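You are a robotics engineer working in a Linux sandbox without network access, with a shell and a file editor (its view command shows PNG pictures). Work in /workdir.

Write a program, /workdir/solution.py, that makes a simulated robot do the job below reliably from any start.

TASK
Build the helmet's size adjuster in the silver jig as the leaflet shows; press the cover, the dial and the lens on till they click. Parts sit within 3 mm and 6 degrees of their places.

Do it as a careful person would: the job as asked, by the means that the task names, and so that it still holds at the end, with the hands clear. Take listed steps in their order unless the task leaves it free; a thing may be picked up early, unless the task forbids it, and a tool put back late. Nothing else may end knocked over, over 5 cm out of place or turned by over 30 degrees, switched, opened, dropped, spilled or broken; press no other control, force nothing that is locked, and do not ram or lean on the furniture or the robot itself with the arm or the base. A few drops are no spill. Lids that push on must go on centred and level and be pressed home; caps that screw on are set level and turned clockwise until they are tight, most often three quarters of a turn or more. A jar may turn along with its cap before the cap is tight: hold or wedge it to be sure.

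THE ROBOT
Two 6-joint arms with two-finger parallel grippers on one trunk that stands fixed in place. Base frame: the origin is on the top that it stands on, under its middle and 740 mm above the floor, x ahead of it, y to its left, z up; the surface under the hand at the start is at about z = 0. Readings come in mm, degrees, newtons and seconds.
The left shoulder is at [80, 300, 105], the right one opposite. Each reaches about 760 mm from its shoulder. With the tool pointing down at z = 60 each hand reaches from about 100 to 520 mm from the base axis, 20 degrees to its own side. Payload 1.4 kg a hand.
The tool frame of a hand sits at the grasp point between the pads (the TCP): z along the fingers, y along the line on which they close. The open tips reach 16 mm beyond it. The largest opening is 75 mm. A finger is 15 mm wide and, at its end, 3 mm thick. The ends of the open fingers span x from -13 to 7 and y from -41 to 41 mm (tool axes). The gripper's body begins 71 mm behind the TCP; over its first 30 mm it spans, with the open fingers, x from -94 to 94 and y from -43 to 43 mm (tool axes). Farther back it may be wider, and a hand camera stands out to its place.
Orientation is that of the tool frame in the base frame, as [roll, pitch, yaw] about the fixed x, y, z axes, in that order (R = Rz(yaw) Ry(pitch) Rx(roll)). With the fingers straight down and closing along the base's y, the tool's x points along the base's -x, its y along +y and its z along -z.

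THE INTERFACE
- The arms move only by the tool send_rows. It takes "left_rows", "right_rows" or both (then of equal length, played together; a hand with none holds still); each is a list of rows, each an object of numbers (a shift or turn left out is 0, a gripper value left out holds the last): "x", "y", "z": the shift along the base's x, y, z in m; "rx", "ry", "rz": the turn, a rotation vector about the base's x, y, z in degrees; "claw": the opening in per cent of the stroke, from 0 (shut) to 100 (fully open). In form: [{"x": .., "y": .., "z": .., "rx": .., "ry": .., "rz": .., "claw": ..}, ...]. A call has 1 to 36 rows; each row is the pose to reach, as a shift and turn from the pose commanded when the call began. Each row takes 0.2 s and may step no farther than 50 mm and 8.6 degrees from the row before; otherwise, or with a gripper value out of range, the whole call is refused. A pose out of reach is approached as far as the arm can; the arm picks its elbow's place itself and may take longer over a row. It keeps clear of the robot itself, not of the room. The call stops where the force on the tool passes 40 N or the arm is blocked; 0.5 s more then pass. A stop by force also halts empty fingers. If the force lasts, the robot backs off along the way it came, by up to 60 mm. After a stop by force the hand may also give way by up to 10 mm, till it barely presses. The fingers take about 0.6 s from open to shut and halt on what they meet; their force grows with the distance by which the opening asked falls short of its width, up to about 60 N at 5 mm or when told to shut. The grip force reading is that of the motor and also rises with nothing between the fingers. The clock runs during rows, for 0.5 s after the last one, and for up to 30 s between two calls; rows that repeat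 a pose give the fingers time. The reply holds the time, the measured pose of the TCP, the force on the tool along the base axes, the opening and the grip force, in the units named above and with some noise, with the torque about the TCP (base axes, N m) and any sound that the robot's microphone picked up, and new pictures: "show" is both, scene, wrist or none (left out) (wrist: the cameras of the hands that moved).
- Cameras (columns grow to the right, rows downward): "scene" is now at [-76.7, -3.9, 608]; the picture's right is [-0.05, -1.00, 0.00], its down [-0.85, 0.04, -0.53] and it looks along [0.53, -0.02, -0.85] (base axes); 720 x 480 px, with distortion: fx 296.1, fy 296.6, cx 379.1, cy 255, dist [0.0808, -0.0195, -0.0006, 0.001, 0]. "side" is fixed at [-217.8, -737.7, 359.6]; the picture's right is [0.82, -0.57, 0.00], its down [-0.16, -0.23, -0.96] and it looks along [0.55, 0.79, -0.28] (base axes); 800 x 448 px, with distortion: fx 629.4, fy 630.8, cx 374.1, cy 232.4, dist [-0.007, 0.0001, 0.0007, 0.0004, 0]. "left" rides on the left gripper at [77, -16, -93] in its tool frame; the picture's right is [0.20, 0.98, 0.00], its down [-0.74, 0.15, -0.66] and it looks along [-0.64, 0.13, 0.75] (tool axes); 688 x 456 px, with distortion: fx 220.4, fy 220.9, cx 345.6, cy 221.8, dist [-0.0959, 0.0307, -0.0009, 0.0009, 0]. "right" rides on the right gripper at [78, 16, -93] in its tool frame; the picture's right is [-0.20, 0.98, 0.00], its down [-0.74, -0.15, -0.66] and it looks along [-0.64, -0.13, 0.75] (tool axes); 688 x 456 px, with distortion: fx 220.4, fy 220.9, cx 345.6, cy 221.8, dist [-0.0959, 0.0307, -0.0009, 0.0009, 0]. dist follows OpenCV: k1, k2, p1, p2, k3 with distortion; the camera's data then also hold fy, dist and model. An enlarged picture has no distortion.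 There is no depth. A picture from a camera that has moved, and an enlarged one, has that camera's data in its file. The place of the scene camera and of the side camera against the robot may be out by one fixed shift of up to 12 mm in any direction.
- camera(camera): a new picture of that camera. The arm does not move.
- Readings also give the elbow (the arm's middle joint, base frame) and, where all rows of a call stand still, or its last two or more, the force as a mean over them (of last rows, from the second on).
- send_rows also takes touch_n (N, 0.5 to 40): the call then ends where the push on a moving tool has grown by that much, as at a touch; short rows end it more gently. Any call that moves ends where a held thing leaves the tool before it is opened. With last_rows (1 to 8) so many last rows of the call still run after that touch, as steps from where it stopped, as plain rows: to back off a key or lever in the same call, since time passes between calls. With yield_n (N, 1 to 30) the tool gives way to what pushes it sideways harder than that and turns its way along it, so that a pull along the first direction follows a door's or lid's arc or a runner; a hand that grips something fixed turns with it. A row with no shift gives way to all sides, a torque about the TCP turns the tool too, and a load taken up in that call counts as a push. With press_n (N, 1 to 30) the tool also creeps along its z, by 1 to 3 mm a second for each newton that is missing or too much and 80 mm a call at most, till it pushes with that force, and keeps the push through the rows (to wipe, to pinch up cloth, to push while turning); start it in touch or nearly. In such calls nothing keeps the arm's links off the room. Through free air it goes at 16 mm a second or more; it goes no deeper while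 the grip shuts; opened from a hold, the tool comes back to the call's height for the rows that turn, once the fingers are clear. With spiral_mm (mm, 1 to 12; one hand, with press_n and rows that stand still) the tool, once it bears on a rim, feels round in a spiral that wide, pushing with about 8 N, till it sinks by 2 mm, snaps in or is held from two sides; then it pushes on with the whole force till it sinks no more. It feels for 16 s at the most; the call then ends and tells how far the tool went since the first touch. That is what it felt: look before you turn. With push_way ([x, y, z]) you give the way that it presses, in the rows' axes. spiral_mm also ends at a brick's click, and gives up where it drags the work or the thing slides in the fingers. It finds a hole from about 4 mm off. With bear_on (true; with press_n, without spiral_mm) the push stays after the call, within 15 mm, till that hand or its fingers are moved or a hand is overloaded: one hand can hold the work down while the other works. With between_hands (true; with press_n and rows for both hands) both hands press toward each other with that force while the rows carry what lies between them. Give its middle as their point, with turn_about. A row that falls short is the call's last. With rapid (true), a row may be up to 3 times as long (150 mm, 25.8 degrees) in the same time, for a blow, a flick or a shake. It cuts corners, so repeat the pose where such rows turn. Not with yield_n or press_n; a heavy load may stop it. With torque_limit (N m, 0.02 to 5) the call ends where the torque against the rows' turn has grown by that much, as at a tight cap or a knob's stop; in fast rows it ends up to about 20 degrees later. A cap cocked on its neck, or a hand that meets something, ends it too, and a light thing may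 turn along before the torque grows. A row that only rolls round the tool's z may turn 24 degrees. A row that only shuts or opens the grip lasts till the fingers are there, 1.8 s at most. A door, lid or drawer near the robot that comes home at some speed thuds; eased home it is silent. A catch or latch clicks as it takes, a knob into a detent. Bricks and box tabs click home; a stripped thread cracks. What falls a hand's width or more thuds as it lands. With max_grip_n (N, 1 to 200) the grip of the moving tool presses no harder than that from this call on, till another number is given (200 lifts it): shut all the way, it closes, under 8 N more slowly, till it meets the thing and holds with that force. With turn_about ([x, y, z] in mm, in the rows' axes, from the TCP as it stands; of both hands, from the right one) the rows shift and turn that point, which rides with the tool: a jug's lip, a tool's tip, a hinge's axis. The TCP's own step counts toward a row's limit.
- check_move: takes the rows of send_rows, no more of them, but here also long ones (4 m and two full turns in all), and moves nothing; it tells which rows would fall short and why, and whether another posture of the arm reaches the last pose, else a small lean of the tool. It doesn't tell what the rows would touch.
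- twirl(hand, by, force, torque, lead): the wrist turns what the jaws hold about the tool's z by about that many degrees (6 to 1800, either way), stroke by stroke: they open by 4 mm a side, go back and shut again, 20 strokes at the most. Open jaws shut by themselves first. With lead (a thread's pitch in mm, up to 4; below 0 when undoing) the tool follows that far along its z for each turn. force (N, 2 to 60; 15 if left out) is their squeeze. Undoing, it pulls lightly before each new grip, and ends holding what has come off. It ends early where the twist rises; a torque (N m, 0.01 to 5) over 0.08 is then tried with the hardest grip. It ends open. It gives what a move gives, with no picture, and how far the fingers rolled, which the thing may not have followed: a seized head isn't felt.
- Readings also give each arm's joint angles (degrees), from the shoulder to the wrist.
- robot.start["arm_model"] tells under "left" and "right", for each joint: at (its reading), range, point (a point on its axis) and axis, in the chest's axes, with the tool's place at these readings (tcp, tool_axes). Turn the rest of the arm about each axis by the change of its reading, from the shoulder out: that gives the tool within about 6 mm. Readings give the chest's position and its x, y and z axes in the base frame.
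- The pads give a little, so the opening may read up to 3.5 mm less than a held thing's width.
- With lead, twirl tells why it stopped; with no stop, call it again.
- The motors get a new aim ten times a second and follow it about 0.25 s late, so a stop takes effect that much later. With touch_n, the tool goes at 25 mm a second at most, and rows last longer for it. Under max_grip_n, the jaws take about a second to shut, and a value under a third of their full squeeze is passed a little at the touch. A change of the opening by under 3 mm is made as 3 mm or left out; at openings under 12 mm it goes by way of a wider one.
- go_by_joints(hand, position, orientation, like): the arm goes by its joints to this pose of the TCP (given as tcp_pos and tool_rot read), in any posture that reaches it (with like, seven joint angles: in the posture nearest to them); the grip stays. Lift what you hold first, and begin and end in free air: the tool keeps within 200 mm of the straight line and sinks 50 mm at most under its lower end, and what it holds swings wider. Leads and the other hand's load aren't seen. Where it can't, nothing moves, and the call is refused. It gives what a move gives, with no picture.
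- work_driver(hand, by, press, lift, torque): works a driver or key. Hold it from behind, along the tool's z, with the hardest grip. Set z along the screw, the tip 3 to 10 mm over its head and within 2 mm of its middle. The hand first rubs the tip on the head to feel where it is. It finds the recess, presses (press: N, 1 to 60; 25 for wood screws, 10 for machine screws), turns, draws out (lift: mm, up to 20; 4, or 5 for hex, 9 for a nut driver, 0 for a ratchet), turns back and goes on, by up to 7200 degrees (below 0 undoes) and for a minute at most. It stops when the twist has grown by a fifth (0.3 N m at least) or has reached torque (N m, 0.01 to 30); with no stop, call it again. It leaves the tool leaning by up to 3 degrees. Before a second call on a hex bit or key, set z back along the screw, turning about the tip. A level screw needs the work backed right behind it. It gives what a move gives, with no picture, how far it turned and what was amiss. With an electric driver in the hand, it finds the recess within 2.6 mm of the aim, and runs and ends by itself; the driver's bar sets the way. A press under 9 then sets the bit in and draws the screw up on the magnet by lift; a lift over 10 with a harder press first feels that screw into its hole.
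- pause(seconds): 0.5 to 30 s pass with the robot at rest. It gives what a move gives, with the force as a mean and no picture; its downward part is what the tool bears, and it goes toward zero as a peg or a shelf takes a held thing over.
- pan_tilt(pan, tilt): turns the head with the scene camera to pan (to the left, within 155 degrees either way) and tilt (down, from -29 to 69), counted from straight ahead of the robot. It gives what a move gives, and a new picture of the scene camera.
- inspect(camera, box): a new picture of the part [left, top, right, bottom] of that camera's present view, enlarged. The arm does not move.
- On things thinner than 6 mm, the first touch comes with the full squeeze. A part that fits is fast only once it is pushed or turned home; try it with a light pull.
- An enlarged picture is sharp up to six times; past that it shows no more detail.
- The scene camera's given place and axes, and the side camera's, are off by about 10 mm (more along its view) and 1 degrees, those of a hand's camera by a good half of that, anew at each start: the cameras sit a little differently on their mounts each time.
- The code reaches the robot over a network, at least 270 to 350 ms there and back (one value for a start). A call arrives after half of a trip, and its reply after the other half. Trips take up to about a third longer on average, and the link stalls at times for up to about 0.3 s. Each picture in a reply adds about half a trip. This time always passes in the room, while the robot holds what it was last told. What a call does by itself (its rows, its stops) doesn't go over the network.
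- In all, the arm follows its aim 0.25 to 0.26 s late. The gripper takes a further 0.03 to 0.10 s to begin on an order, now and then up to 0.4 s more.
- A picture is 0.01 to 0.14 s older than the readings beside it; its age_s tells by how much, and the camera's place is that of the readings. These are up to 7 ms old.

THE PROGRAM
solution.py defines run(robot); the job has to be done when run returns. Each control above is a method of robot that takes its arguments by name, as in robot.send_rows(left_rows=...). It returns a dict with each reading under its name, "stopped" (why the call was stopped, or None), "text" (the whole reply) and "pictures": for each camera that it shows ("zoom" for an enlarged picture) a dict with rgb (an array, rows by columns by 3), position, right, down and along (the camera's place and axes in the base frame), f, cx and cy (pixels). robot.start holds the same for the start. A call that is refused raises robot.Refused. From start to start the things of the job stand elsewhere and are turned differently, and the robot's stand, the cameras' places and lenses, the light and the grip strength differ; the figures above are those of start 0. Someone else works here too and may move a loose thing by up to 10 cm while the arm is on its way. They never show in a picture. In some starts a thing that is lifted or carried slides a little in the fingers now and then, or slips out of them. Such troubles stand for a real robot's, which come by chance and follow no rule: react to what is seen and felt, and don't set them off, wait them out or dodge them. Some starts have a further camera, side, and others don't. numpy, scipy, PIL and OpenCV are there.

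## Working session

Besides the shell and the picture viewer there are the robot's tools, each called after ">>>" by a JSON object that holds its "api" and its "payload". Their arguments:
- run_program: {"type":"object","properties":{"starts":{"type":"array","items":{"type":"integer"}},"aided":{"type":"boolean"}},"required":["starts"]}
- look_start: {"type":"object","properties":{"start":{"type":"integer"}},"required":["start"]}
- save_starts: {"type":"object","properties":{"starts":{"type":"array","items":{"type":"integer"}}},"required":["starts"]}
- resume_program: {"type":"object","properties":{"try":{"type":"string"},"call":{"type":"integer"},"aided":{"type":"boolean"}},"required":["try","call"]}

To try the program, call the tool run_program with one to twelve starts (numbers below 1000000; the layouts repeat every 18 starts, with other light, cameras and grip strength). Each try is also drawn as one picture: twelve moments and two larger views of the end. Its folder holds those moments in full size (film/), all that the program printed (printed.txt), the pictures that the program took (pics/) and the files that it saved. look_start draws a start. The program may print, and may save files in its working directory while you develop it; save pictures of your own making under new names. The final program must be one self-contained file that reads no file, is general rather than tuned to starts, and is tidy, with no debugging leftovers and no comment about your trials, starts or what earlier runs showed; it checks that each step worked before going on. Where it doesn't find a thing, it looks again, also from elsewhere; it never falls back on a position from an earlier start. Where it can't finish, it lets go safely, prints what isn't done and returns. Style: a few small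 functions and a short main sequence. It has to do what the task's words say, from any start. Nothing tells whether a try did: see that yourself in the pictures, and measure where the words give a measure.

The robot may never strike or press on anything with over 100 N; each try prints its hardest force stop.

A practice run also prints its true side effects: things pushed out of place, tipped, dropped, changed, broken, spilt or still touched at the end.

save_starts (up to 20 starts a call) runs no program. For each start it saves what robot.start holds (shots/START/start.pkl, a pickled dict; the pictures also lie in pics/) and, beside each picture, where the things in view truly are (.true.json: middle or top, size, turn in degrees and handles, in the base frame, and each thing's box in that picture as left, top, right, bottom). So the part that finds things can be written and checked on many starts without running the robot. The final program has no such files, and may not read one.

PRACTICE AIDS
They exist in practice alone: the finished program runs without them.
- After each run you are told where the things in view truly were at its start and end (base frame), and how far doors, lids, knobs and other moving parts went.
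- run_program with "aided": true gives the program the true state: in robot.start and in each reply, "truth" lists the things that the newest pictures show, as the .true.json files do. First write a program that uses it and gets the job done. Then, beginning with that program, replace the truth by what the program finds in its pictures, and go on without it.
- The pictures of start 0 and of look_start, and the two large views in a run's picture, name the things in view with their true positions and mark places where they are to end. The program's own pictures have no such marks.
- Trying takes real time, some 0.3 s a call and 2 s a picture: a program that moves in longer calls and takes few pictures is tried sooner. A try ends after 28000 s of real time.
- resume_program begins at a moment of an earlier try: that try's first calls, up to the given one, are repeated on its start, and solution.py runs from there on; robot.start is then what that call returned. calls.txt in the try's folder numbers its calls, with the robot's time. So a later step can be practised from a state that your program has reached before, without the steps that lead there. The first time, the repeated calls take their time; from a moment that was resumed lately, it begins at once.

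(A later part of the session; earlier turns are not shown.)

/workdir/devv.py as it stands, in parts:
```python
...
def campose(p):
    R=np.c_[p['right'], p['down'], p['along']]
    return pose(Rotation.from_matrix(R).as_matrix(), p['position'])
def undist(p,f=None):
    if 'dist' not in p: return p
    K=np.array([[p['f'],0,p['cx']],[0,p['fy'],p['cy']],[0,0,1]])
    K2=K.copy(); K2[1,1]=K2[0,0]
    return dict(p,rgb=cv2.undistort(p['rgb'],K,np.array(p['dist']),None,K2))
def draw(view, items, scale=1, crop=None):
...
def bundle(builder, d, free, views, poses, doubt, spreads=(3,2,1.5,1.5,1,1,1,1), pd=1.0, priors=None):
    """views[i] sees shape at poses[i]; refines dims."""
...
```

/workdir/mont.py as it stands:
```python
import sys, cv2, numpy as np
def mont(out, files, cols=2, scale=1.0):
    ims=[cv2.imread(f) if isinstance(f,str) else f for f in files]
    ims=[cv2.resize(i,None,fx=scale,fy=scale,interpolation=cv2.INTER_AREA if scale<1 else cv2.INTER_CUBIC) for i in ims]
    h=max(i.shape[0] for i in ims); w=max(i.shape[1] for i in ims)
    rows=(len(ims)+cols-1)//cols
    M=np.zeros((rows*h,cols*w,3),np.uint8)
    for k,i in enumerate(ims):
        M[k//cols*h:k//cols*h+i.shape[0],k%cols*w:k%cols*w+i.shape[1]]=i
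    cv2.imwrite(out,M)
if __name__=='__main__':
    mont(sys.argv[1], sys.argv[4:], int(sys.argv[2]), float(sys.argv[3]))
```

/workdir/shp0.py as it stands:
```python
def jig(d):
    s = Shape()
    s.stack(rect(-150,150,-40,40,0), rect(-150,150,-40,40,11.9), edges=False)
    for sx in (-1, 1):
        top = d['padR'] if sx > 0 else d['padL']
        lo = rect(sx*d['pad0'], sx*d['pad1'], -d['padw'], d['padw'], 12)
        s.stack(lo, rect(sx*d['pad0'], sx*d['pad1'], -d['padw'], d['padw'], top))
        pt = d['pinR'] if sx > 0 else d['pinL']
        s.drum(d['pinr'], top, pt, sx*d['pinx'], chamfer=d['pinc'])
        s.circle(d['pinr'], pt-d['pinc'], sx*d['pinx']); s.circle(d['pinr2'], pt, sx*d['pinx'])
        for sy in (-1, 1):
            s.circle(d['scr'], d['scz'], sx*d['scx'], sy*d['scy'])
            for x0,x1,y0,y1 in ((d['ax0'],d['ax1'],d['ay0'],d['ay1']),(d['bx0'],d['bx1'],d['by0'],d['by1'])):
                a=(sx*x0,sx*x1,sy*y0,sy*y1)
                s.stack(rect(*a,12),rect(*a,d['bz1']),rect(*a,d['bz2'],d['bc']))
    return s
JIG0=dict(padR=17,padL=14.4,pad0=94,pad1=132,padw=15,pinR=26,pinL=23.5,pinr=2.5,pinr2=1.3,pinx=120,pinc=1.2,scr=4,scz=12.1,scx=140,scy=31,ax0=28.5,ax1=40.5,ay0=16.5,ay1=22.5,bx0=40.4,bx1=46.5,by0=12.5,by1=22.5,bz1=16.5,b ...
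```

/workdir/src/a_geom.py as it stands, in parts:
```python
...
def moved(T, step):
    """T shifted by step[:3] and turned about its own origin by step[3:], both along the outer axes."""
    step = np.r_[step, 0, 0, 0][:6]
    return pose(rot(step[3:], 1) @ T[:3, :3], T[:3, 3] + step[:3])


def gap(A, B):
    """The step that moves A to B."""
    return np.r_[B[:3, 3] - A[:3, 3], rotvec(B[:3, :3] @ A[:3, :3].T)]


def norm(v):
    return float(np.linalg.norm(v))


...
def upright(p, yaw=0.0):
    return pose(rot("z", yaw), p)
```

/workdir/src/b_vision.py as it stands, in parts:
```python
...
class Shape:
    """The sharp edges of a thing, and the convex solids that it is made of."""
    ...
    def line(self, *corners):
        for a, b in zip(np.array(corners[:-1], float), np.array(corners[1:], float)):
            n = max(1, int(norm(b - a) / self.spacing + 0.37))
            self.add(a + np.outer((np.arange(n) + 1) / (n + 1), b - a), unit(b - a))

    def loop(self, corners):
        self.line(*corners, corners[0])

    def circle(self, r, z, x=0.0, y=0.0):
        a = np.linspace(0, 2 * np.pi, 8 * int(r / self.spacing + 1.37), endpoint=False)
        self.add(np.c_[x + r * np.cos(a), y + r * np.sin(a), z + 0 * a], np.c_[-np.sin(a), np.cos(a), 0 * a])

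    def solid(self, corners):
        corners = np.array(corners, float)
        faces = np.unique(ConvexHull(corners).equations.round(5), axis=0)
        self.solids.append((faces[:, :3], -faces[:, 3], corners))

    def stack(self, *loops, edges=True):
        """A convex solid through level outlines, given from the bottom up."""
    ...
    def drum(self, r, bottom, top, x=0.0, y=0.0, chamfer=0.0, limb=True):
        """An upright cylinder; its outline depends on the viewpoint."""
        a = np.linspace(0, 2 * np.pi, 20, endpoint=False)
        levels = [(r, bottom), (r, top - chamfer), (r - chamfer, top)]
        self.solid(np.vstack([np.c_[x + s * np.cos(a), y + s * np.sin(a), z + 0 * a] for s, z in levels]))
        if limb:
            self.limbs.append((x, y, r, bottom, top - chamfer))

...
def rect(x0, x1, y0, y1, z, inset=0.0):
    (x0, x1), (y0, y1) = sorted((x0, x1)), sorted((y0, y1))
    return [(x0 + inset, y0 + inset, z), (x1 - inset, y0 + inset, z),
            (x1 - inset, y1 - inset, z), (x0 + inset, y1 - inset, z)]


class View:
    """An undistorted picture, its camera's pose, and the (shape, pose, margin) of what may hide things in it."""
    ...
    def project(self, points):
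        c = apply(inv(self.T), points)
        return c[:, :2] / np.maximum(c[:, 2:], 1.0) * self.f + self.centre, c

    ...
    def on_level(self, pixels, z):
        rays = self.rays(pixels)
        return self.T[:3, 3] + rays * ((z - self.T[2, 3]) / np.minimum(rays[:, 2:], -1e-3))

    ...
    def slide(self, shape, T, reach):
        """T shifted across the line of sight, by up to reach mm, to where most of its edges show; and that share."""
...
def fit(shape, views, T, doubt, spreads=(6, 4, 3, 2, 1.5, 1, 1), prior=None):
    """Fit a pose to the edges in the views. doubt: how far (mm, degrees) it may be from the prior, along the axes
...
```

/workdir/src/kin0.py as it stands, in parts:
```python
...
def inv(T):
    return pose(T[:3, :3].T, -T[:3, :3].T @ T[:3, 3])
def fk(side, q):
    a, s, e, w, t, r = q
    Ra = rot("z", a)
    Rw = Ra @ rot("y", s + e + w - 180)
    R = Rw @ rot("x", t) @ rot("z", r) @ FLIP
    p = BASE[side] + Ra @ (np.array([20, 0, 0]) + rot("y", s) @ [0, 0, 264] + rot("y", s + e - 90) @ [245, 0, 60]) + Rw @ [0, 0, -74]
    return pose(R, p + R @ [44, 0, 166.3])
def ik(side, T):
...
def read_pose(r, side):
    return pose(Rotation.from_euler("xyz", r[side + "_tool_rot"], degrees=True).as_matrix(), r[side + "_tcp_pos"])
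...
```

View /workdir/v/a.png

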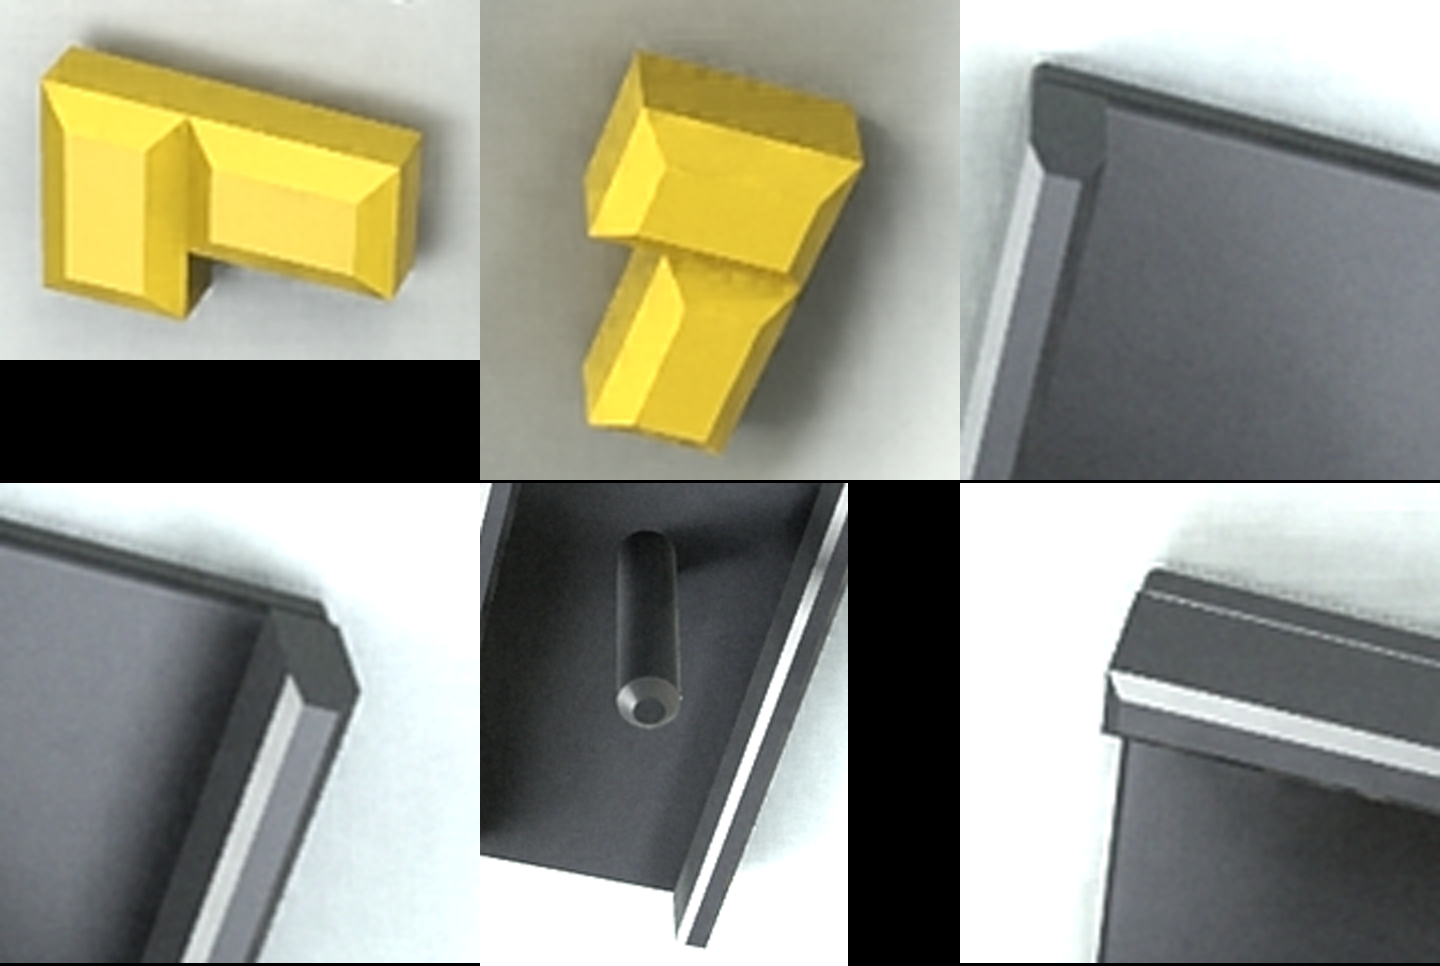

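```bash
cd /workdir; cat > c3.py <<'EOF'
exec(open('src/kin0.py').read()); exec(open('devv.py').read()); exec(open('shp0.py').read())
from scipy.optimize import least_squares
P=pickle.load(open('runs/004_start12/pics.pkl','rb'))
d,groups,T=pickle.load(open('jig2.pkl','rb'))
V=[[View(undist(P[i-1]),campose(P[i-1])) for i in g] for g in groups]
T0=upright([355,0,0],-90)
d.update(bc=1.5,bz2=18,bz1=16.5)
s=jig(d)
for k in (8,9):
    best=None
    for dz in (-12,-6,0,6,12):
        t,sc=V[k][0].slide(s,moved(T0,[-17,12,dz,0,0,5.2]),20)
        t,sh=fit(s,V[k][:1],t,[10,10,10,1,1,1],spreads=(3,2,1.5,1))
        t,sh=fit(s,V[k],t,[10,10,10,1,1,1])
        if best is None or sh>best[1]: best=(t,sh)
    T[k]=best[0]
free=[k for k in d if k not in('scx',)]
d,T=bundle(jig,d,free,V,T,[20,20,20,5,5,5],spreads=(1.5,1,1,1,1),pd=1)
pickle.dump((d,groups,T),open('jig3.pkl','wb'))
for side,ks in (('left',range(1,6)),('right',range(6,11))):
    Q=[];C=[];Mo=[]
    for k in ks:
        p=P[groups[k][0]-1]; M=read_pose(p['reading'],side)
        Q.append(ik(side,M)); C.append(T0@inv(T[k])@campose(p)); Mo.append(inv(M)@campose(p))
        print(side,Q[-1],gap(T0,T[k]),'cam err',gap(campose(p),C[-1]))
    def res(x):
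        r=[gap(fk(side,q+x[:6])@moved(m,x[6:12]),c)*[1,1,1,3,3,3] for q,c,m in zip(Q,C,Mo)]
        return np.r_[np.ravel(r),x[:6]/3,x[6:9]/10,x[9:12]/1.5]
    o=least_squares(res,np.zeros(12)); print(o.x); print(o.fun[:30].reshape(-1,6)/[1,1,1,3,3,3])
EOF
time python3 c3.py
```

```text
padR=17.37(0.02)  padL=14.68(0.02)  pad0=93.44(0.01)  pad1=131.65(0.01)  padw=14.47(0.01)  pinR=25.33(0.04)  pinL=25.32(0.04)  pinr=2.58(0.01)  pinr2=1.36(0.01)  pinx=119.26(0.01)  pinc=1.39(0.04)  scr=3.98(0.01)  scz=12.09(0.02)  scy=31.12(0.01)  ax0=30.07(0.01)  ax1=39.93(0.01)  ay0=17.06(0.01)  ay1=23.88(0.01)  bx0=39.91(0.01)  bx1=46.67(0.01)  by0=13.44(0.01)  by1=23.88(0.01)  bz1=16.44(0.02)  bz2=18.26(0.02)  bc=1.50(0.01)
share [0.84 0.87 0.84 0.84 0.51 0.64 0.8  0.69 0.8  0.85 0.7  0.82 0.87 0.66 0.56 0.82 0.71 0.85 0.91 0.54 0.73 0.81 0.69 0.8  0.85 0.74 0.86 0.88 0.65 0.84 0.91 0.73 0.85 0.85]
left [-45.05  36.06  68.74  75.3   -0.     0.05] [ -3.32  -2.15 -14.18   0.03  -0.11  -2.6 ] cam err [ 0.42 -1.72 14.31 -0.03  0.11  2.6 ]
left [-39.72  34.29  74.74  70.86  -0.43  40.23] [ -1.97   7.89 -14.32  -0.42  -0.38  -2.57] cam err [  2.93 -13.17  14.94   0.42   0.38   2.57]
left [-46.7   28.76  82.21  61.72  -6.56 -42.87] [-11.79 -10.81 -10.7    0.53  -0.59  -2.56] cam err [ 7.9  11.22  9.8  -0.53  0.59  2.56]
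left [-29.54  24.69  89.22  66.02  -0.27  59.74] [ -8.32  13.14 -13.76  -0.83  -0.13  -2.73] cam err [  7.62 -18.15  14.21   0.83   0.13   2.73]
left [-39.89  25.86  87.87  66.26   0.14 -50.71] [-15.56  -8.17 -15.39   0.98  -0.22  -2.57] cam err [ 7.88 10.85 12.25 -0.98  0.22  2.57]
[  1.05   4.35  -4.53   0.78  -0.64   1.31  15.59  -3.16 -22.21  -0.55  -0.73  -0.24]
[[ 1.47 -1.03  2.01  0.1   0.14 -0.01]
 [ 1.32 -0.66  1.65 -0.06  0.21 -0.03]
 [ 0.56 -0.4  -0.22  0.19  0.01 -0.04]
 [-1.92 -0.89 -1.76  0.25 -0.38  0.12]
 [-0.41  1.47 -1.4  -0.15 -0.1  -0.04]]
right [44.98 36.62 68.38 76.1   0.19  0.62] [-14.59  18.07  -1.25   0.59  -1.11   5.31] cam err [ 9.82 -9.14  3.65 -0.59  1.11 -5.31]
right [ 39.8   35.01  73.38  71.65   0.42 -39.9 ] [-18.35  13.54  -1.29   0.39  -0.88   5.28] cam err [18.7  -5.75  2.57 -0.39  0.88 -5.28]
right [46.66 28.43 82.68 61.5   6.62 43.38] [-11.71  22.76   0.39   0.91  -1.98   4.99] cam err [  5.02 -18.51   2.52  -0.91   1.98  -4.99]
right [ 29.54  24.77  89.32  66.11   0.35 -59.84] [-27.54  13.36  -2.27   0.04  -0.71   5.21] cam err [24.99 -9.94  2.76 -0.04  0.71 -5.21]
right [39.83 25.72 87.62 66.68 -0.5  50.68] [-18.99  21.52  -0.86   0.56  -1.22   5.  ] cam err [  5.15 -19.68   2.86  -0.56   1.22  -5.  ]
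[-4.04  1.3  -2.57  2.52  0.05 -1.15  2.16  5.    1.5  -0.49 -0.06 -0.  ]
[[-0.59  0.32  0.31 -0.14 -0.1  -0.11]
 [-1.48  0.49  0.08 -0.12 -0.05 -0.08]
 [-1.65 -0.09 -0.16 -0.12  0.4   0.1 ]
 [ 1.49 -1.43  0.27  0.14 -0.11 -0.02]
 [ 2.24 -0.23 -0.55  0.09 -0.27  0.19]]
real	0m6.337s
user	0m9.138s
sys	0m0.301s
```

```bash
cd /workdir; cat >> shp0.py <<'EOF'
def housing(d):
    s = Shape()
    L,W=d['L'],d['W']
    s.stack(rect(-L,L,-W,W,0), rect(-L,L,-W,W,d['fl']), edges=False)
    s.loop(rect(-L,L,-W,W,d['z0']))
    for sx in (-1,1): s.line((sx*L,-d['Wi'],d['fl']),(sx*L,d['Wi'],d['fl']))
    for sy in (-1,1):
        prof=[(W,d['fl']),(W,d['h']-d['c']),(W-d['c'],d['h']),(d['Wi']+d['c'],d['h']),(d['Wi'],d['h']-d['c']),(d['Wi'],d['fl'])]
        ends=[[(sx*L,sy*y,z) for y,z in prof] for sx in (-1,1)]
        s.solid(ends[0]+ends[1])
        for e in ends: s.line(*e)
        for a,b in list(zip(*ends))[1:5]: s.line(a,b)
    s.drum(d['r'],d['fl'],d['top'],chamfer=d['pc']); s.circle(d['r'],d['top']-d['pc']); s.circle(d['r2'],d['top'])
    return s
HOUSING0=dict(L=38,W=16,Wi=12.5,fl=2.2,h=9.5,c=1,r=2.5,r2=1.3,top=26,pc=1.2,z0=0.1)
def band(d):
    s=Shape(); W=d['W']; t=d['t']; a=d['a']; b=d['b']
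    for x0,x1,y0,y1 in ((a,d['s0'],-W,W),(d['s0'],d['s1'],-W,-d['ws']),(d['s0'],d['s1'],d['wt'],W),(d['s1'],b,-W,W)):
        s.stack(rect(x0,x1,y0,y1,0),rect(x0,x1,y0,y1,t),edges=False)
    for z in (0,t):
        s.loop(rect(a,b,-W,W,z))
        s.line((d['s0'],d['wt'],z),(d['s0'],-d['ws'],z),(d['s1'],-d['ws'],z),(d['s1'],d['wt'],z))
    s.circle(d['hr'],t,d['hx'])
    k=(d['k0'],d['k1'],-d['kw'],d['kw'])
    s.stack(rect(*k,t),rect(*k,d['kh']))
    return s
BAND0=dict(W=12,t=2.5,a=-75.5,b=75.5,s0=14.5,s1=67.5,ws=8.7,wt=7,hr=3.5,hx=-64.5,k0=-27,k1=-7,kw=7,kh=14.3)
def cover(d):
    s=Shape(); L,W=d['L'],d['W']
    s.stack(rect(-L,L,-W,W,d['u']),rect(-L,L,-W,W,d['top']))
    s.circle(d['hr'],d['top'])
    for sy in (-1,1):
        k=(-d['tl'],d['tl'],sy*d['ti'],sy*d['to']); s.stack(rect(*k,0),rect(*k,d['u']))
    return s
COVER0=dict(L=38,W=19.5,u=7.5,top=10,hr=6.4,tl=24,ti=16.6,to=19.3)
def star(n,r0,r1,z,flat=0.13):
    return [((r1 if k in (1,2) else r0)*math.cos(a),(r1 if k in (1,2) else r0)*math.sin(a),z) for i in range(n) for k,f in enumerate((-.5,-flat,flat)) for a in [2*math.pi*(i+f)/n]]
def pinion(d):
    s=Shape(.5); s.drum(d['r'],d['g'],d['top'],chamfer=d['c']); s.drum(d['R'],0,d['g'],limb=False)
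    s.circle(d['r'],d['top']-d['c']); s.circle(d['r']-d['c'],d['top']); s.circle(d['b']+d['bc'],d['top']); s.circle(d['b'],d['top']-d['bc'])
    s.solids=s.solids[1:]; s.drum(d['r'],d['g'],d['top']-1,limb=False)
    return s
PINION0=dict(r=5.7,g=6,top=23,c=.5,R=7,b=2.9,bc=.5)
def dial(d):
    s=Shape(.7); s.drum(d['r'],d['g'],d['top']-1,limb=False); s.drum(d['R'],0,d['g'],limb=False); s.limbs.append((0,0,d['r'],d['g']+1,d['top']-d['c']))
    s.circle(d['r'],d['top']-d['c']); s.circle(d['r']-d['c'],d['top']); s.circle(d['b']+d['bc'],d['top']); s.circle(d['b'],d['top']-d['bc'])
    return s
DIAL0=dict(r=17,g=12,top=19,c=.6,R=18,b=10.9,bc=.6)
def board(d):
    s=Shape(.5); s.drum(d['r'],d['g'],d['top']); s.drum(d['r0'],0,d['g']); s.drum(d['l'],d['top'],d['lt'],limb=False,chamfer=1)
    s.circle(d['r'],d['top']); s.circle(d['r'],d['g']); s.circle(d['r0'],0); s.circle(d['l'],d['lz'])
    return s
BOARD0=dict(r=10.3,r0=10.2,g=5,top=8,l=2.5,lt=10,lz=9)
def spacer(d):
    s=Shape(.5); s.drum(d['r'],d['z0'],d['top']-1,limb=False); s.limbs.append((0,0,d['r'],d['z0'],d['top']-d['c']))
    s.circle(d['r'],d['z0']); s.circle(d['r'],d['top']-d['c']); s.circle(d['r']-d['c'],d['top']); s.circle(d['b']+d['bc'],d['top']); s.circle(d['b'],d['top']-d['bc'])
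    return s
SPACER0=dict(r=9.4,z0=0.3,top=5,c=.6,b=6.1,bc=.6)
def ring(d):
    s=Shape(.5); s.drum(d['r0'],0,d['top']-1,limb=False)
    s.circle(d['b']+d['bc'],d['top']); s.circle(d['b'],d['top']-d['bc'])
    s.loop(star(22,d['r0'],d['r'],d['tz']))
    return s
RING0=dict(r=11.9,r0=10.7,top=7,tz=6.7,b=6.15,bc=.6)
def lens(d):
    s=Shape(.7); s.drum(d['r'],0,d['h']); s.circle(d['r'],0); s.circle(d['r'],d['h']); s.circle(d['r2'],d['top'])
    return s
LENS0=dict(r=14.4,h=9.5,r2=13.2,top=11.5)
EOF
cat > c4.py <<'EOF'
exec(open('devv.py').read()); exec(open('shp0.py').read())
P=pickle.load(open('runs/004_start12/pics.pkl','rb'))
def start(shape,vs,T0,side,spin=None):
    best=None
    yaw={'left':-2.6,'right':5.2}[side]
    for dz in (-14,-7,0,7):
      for sp in (spin or [0]):
        t,sc=vs[0].slide(shape,moved(T0,[0,0,dz,0,0,yaw+sp]),25)
        t,sh=fit(shape,vs,t,[10,10,10,1,1,2])
        if best is None or sh>best[1]: best=(t,sh)
    return best[0]
jobs=dict(housing=(housing,HOUSING0,[[21],[22],[23]],upright([450,62,0],-133),'left',('L','top')),
 band=(band,BAND0,[[24,25,26,27],[28,29,30,31]],upright([286,303,0],-147),'left',('a','b')),
 cover=(cover,COVER0,[[32],[33],[34]],upright([590,258,0],55),'left',('L',)),
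 pinion=(pinion,PINION0,[[50],[51]],upright([231,-240,0]),'right',('r','top','g','R')),
 dial=(dial,DIAL0,[[52],[53]],upright([302,-328,0]),'right',('r','top','g','R')),
 board=(board,BOARD0,[[54],[55]],upright([356,-365,0]),'right',('r','lt')),
 spacer=(spacer,SPACER0,[[56],[57]],upright([405,-330,14]),'right',('r','top')),
 ring=(ring,RING0,[[58],[59]],upright([405,-270,14]),'right',('r','top')),
 lens=(lens,LENS0,[[60],[61]],upright([478,-321,0]),'right',('r',)))
ims=[];out={}
for name in sys.argv[1:]:
    b,d,groups,T0,side,fixed=jobs[name]
    V=[[View(P[i-1],campose(P[i-1])) for i in g] for g in groups]
    T=[start(b(d),v,T0,side,[0,4,8,12] if name=='ring' else None) for v in V]
    print(name)
    d,T=bundle(b,d,[k for k in d if k not in fixed],V,T,[20,20,20,.3,.3,3],spreads=(4,3,2,1.5,1,1),pd=.3)
    for t in T: print('   ',gap(T0,t))
    for v,t in list(zip(V,T))[:2]:
        im=draw(v[0],[(b(d),t)],2,crop=20); f=min(1,500/im.shape[0],750/im.shape[1]); ims.append(cv2.resize(im,None,fx=f,fy=f,interpolation=cv2.INTER_AREA))
mont('v/a.png',ims,2 if len(ims)<8 else 3,1)
EOF
python3 c4.py housing band cover; cp v/a.png v/b.png; python3 c4.py pinion dial board spacer ring lens
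```

```text
housing
W=15.94(0.01)  Wi=12.75(0.01)  fl=1.78(0.10)  h=9.86(0.07)  c=0.01(0.01)  r=2.48(0.02)  r2=1.26(0.04)  pc=1.32(0.08)  z0=0.32(0.09)
share [0.69 0.9  0.72]
    [ -3.63 -10.32  -6.98   1.24  -0.73  -2.74]
    [10.09 -8.63 -7.41  0.29 -0.59 -2.55]
    [11.16  0.7  -8.07 -0.15 -0.65 -2.67]
band
W=11.59(0.01)  t=2.65(0.03)  s0=15.42(0.05)  s1=67.63(0.06)  ws=8.42(0.01)  wt=7.00(0.30)  hr=3.48(0.02)  hx=-65.02(0.04)  k0=-25.61(0.06)  k1=-6.11(0.06)  kw=6.31(0.01)  kh=13.24(0.04)
share [0.73 0.66 0.58 0.56 0.57 0.67 0.69 0.65]
    [ 3.53  4.47 -8.9  -0.17 -0.82 -2.67]
    [ 3.76 -6.23 -6.15  1.65  0.75 -2.46]
cover
W=19.35(0.04)  u=7.34(0.13)  top=9.52(0.13)  hr=6.35(0.03)  tl=23.91(0.09)  ti=16.73(0.25)  to=18.40(0.10)
share [0.39 0.55 0.53]
    [ 1.53 -2.54  3.22 -1.98 -0.8  -4.24]
    [ 6.96  6.24 -3.99  3.23 -2.02 -2.67]
    [ 1.32 -6.67  6.45 -1.6  -1.62 -3.74]
pinion
c=0.50(0.01)  b=2.86(0.01)  bc=0.51(0.01)
share [0.76 0.82]
    [-3.15 -0.44  4.65 -0.32 -0.37  5.26]
    [-1.14 -1.38  4.91 -1.3  -1.19  5.37]
dial
c=-0.00(0.01)  b=10.93(0.01)  bc=0.00(0.01)
share [0.81 0.88]
    [-2.13 -1.77  2.64 -0.82 -0.81  5.27]
    [ 3.5  -5.44  3.4  -2.58 -2.6   5.52]
board
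r0=10.39(0.01)  g=5.84(0.03)  top=9.20(0.03)  l=2.51(0.01)  lz=10.68(0.03)
share [0.82 0.77]
    [-2.27 -2.71  2.76 -1.27 -0.57  7.97]
    [ 3.32 -5.8   2.65 -2.96 -2.65  0.9 ]
spacer
z0=0.53(0.02)  c=0.52(0.01)  b=6.23(0.01)  bc=0.53(0.01)
share [0.84 0.88]
    [-1.89 -1.59  3.44 -0.86 -1.12  4.78]
    [ 2.87 -5.28  3.33 -2.32 -2.61  3.49]
ring
r0=10.92(0.04)  tz=6.65(0.02)  b=6.31(0.01)  bc=0.52(0.01)
share [0.54 0.64]
    [-1.99 -0.81  2.85 -0.55  0.58 11.33]
    [ 3.65 -3.16  2.84 -2.39 -2.67 -0.29]
lens
h=9.23(0.04)  r2=13.28(0.01)  top=11.50(0.04)
share [0.59 0.59]
    [-1.29 -2.49  2.25 -1.27 -2.21  7.19]
    [ 3.77 -4.66  2.34 -2.11 -3.17  1.27]
```

View /workdir/v/a.png

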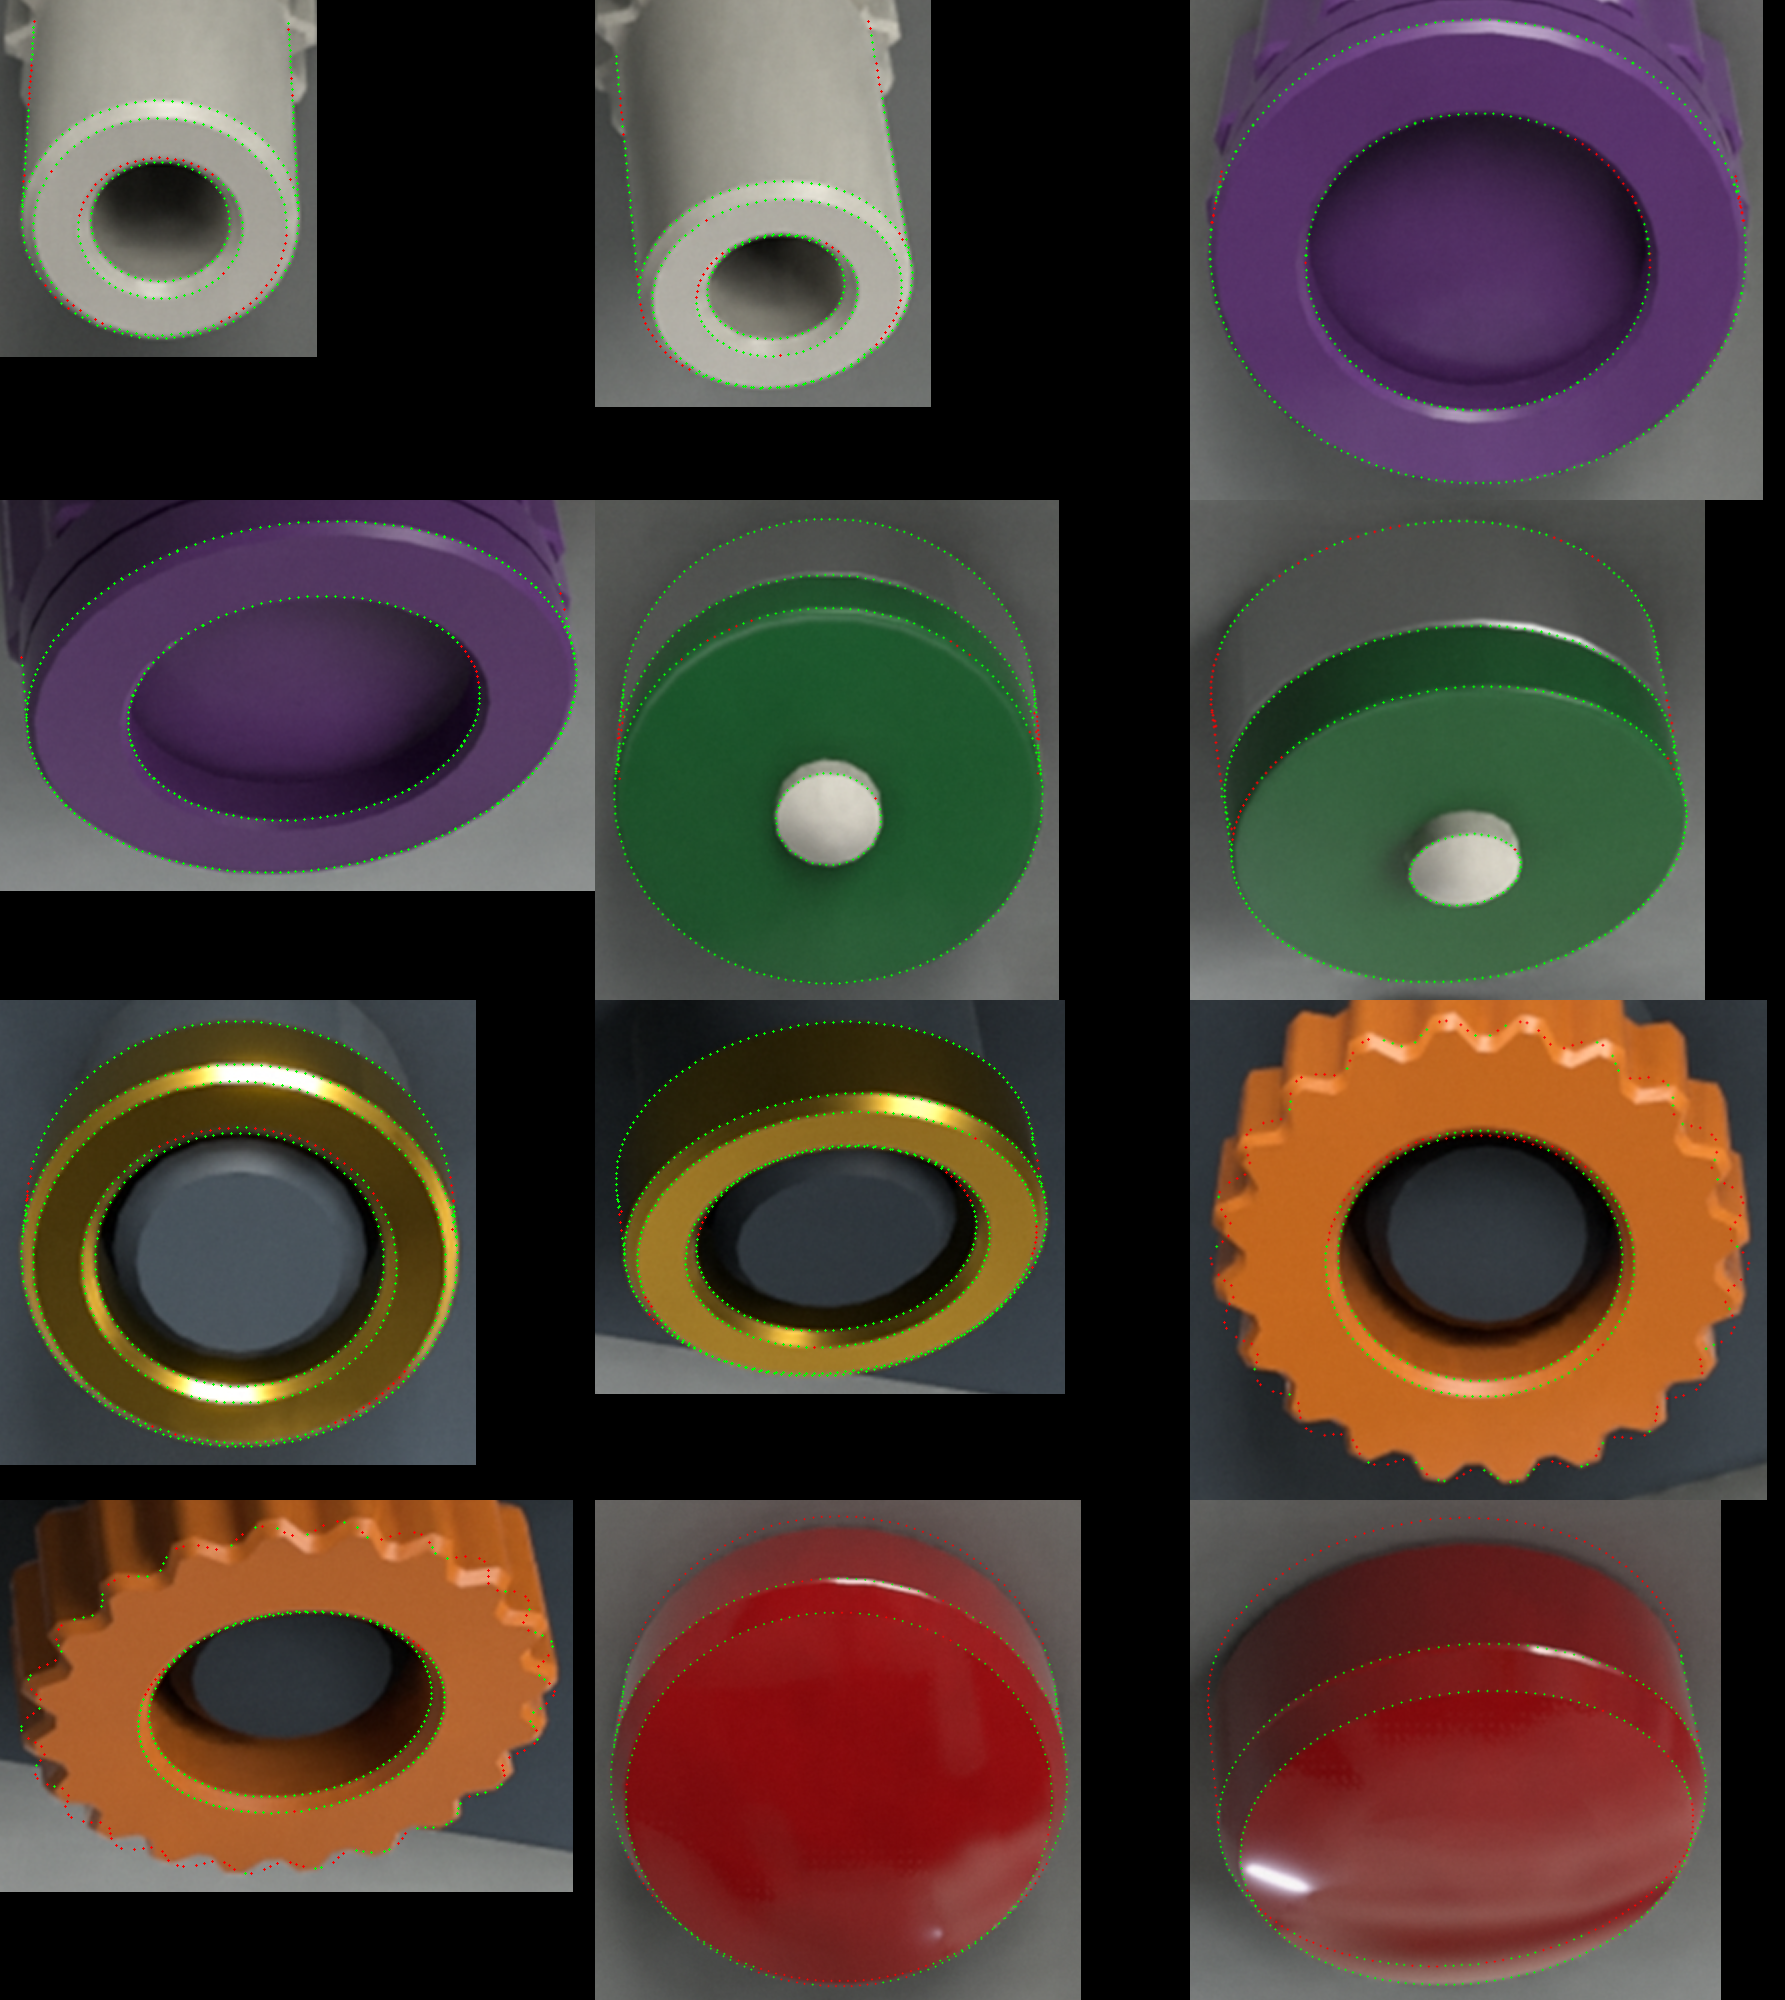

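View /workdir/v/b.png

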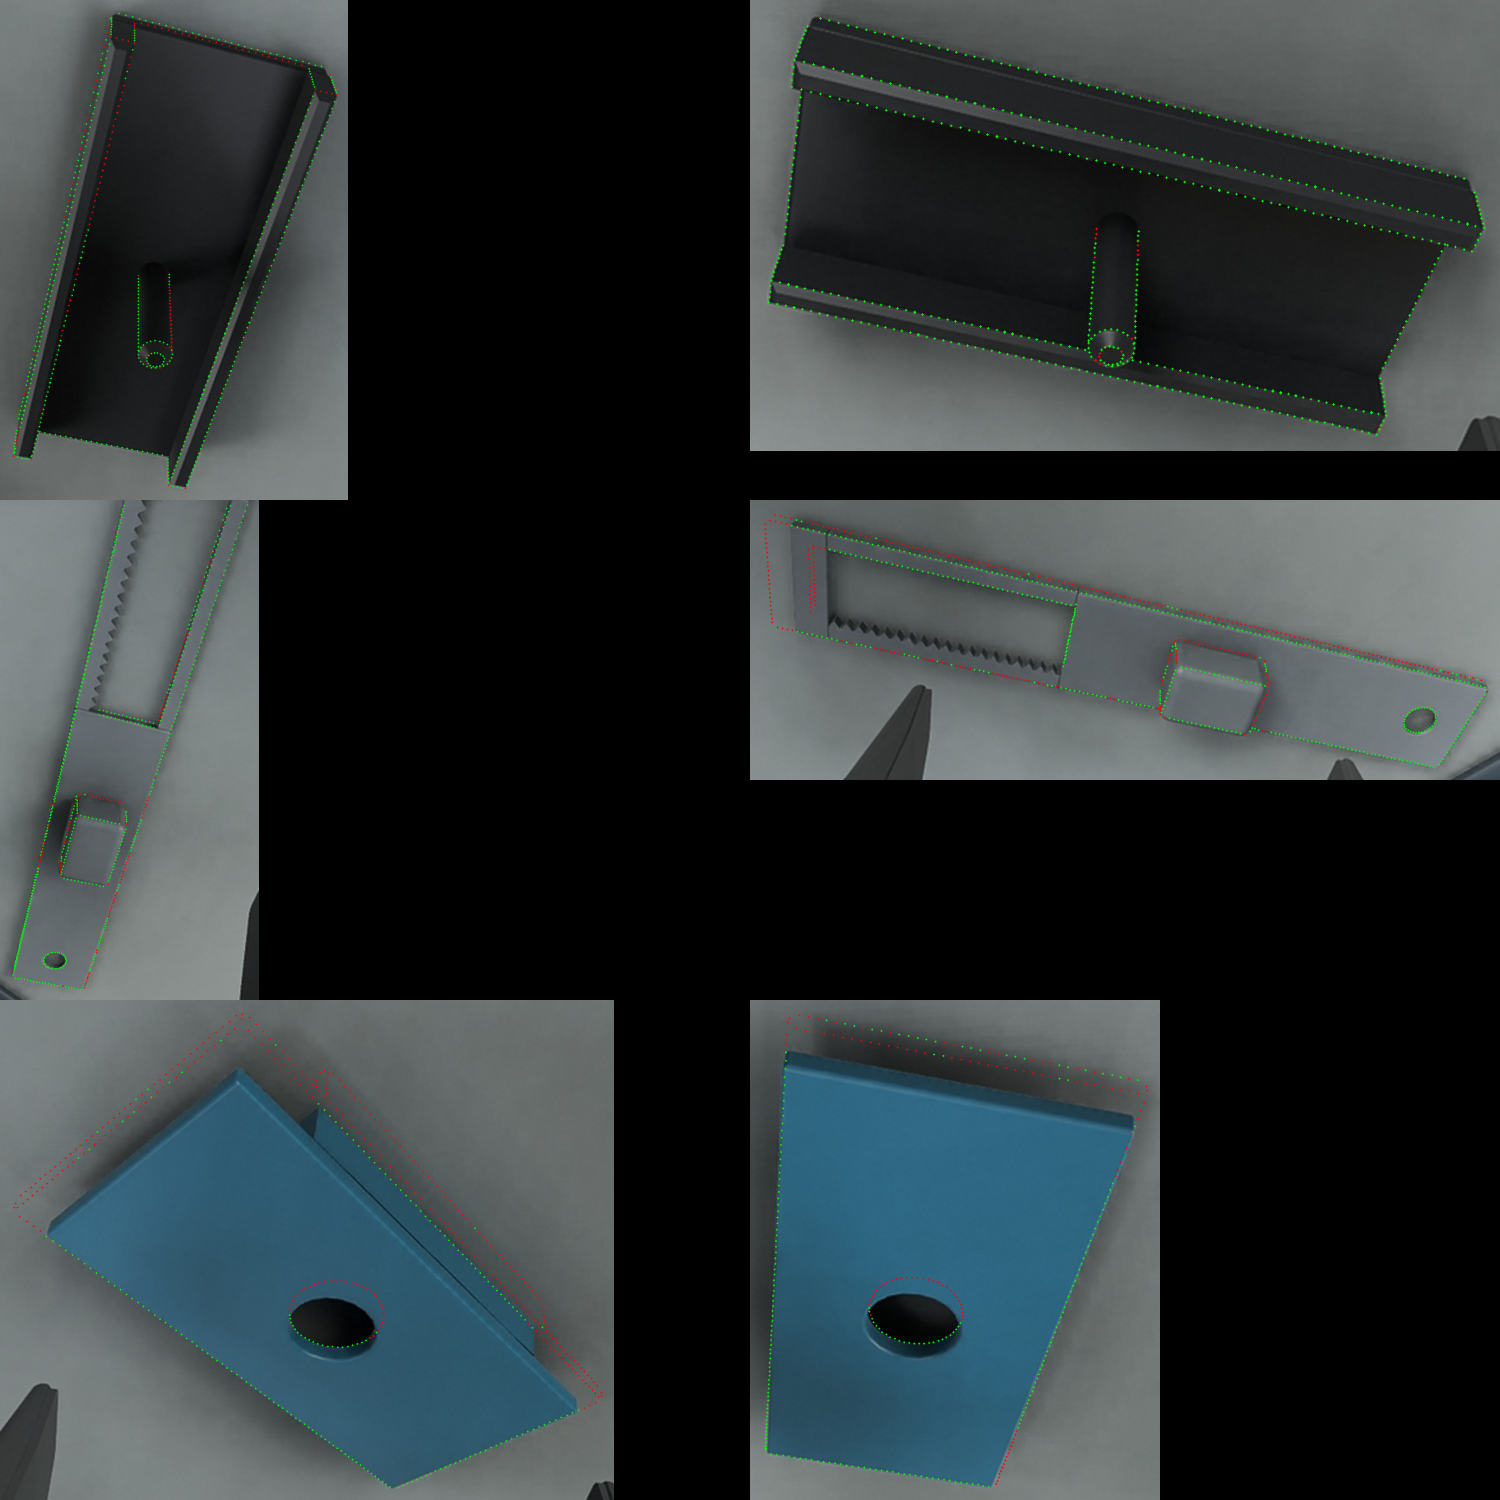

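```bash
cd /workdir; cat > c5.py <<'EOF'
exec(open('devv.py').read())
import json
from scipy.optimize import least_squares
HUE={'lamp lens':(178,8,110),'ribbed dial':(138,14,60),'adjuster cover':(100,8,90),'ratchet ring':(13,6,120),'lamp board':(68,18,50)}
out=[]
for s in range(18):
    p=pickle.load(open(f'shots/{s}/start.pkl','rb'))['pictures']['scene']
    th=json.load(open(f'shots/{s}/pics/000_scene.true.json'))['things']
    v=View(undist(p),campose(p)); hsv=cv2.cvtColor(v.rgb,cv2.COLOR_RGB2HSV).astype(float)
    X=[];U=[]
    def cen(px,h,dh,sm,r):
        yy,xx=np.mgrid[:480,:720]
        m=(np.abs((hsv[...,0]-h+90)%180-90)<dh)&(hsv[...,1]>sm)&(np.hypot(xx-px[0],yy-px[1])<r)
        pts=np.c_[xx[m],yy[m]]
        if len(pts)<15: return None
        M=cv2.moments(cv2.convexHull(pts.astype(np.float32))); return np.array([M['m10'],M['m01']])/M['m00']
    for t in th:
        if t['name'] in HUE:
            c=np.array(t['centre']); 
            if t['name']=='adjuster cover': c[2]=8
            if t['name']=='lamp board': c[2]=7
            u=cen(v.project(c[None])[0][0],*HUE[t['name']],28 if 'cover' in t['name'] else 16)
            if u is not None: X.append(c);U.append(u)
    X=np.array(X);U=np.array(U);T0=v.T
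    def res(x):
        v.T=moved(T0,x); return np.r_[(v.project(X)[0]-U).ravel()/.4,x[:3]/12,x[3:]/1]
    o=least_squares(res,np.zeros(6),loss='soft_l1'); res(o.x)
    sp=[t['centre'] for c in ('scene','right','side') for t in json.load(open(f'shots/{s}/pics/000_{c}.true.json'))['things'] if t['name']=='brass spacer'][0]
    J=np.array(sp)+[-50,330,-1]
    q=[v.on_level(cen(v.project((J+[0,y,0])[None])[0][0],25,8,90,16),z)[0] for y,z in ((112,13.5),(-112,15))]
    print(s,len(X),o.x,round(np.abs(o.fun[:-6]).max()*.4,1),(q[0]+q[1])/2-J,round(norm(q[0]-q[1])/2,1)); out.append(np.r_[(q[0]+q[1])/2-J,norm(q[0]-q[1])/2])
print(np.median(out,0))
EOF
python3 c5.py
```

```text
0 5 [ 8.73 -2.05 -4.04 -0.46 -0.29 -0.6 ] 0.3 [-13.85  10.47  -1.75] 108.7
1 5 [  6.23 -10.45  -2.98  -0.07   0.12   1.01] 0.3 [-14.3   10.23  -1.75] 109.0
2 5 [-10.65 -10.37  14.5   -0.63  -0.66  -0.36] 0.7 [-14.29   9.75  -1.75] 108.5
3 5 [16.97 -1.91 -3.74 -0.77 -0.33  0.7 ] 0.3 [-13.58   9.66  -1.75] 109.2
4 5 [-13.19  10.06  12.26   0.73  -0.05  -0.59] 0.3 [-12.92   8.94  -1.75] 108.8
5 5 [ 4.24 -8.82 11.03  1.18  0.18  1.52] 1.2 [-14.8   14.01  -1.75] 110.3
6 5 [10.05 -6.75 -4.49  0.52 -0.74  0.2 ] 0.9 [-12.96   9.46  -1.75] 110.1
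7 4 [-2.57  5.65  9.6  -0.22 -0.49 -0.64] 0.5 [-17.32   6.94  -1.75] 111.2
8 5 [-6.19 -1.01 -3.01 -0.28  0.23 -0.05] 0.4 [-14.15   9.98  -1.75] 108.5
9 5 [ 10.26  -7.07 -10.46  -0.81   0.39  -1.16] 4.9 [-14.04   6.15  -1.75] 106.5
10 5 [-5.69 10.35  5.01  0.   -0.26 -0.04] 0.5 [-13.83   7.26  -1.75] 108.3
11 4 [15.83 -5.75  1.84 -0.39  0.56  0.6 ] 0.4 [-14.09   9.7   -1.75] 109.0
12 5 [  5.73   5.06 -15.     0.25   0.82   1.01] 1.0 [-13.97   4.34  -1.75] 109.6
13 4 [ -0.48 -12.26   6.67   0.28  -1.38   0.22] 0.9 [-17.25  10.7   -1.75] 109.0
14 4 [-1.25  2.39  4.43 -0.52  0.69 -0.29] 0.6 [-13.     8.81  -1.75] 108.7
15 5 [-5.11 -0.16 -1.17 -1.2  -0.71 -0.33] 0.5 [-15.49  10.27  -1.75] 108.4
16 4 [-1.02 -5.54  3.53 -0.23 -0.35 -0.48] 0.2 [-15.34   8.45  -1.75] 107.2
17 5 [-10.57  12.04   9.52  -0.18   0.96   0.06] 3.5 [-17.88  13.72  -1.75] 110.3
[-14.12   9.68  -1.75 108.87]
```

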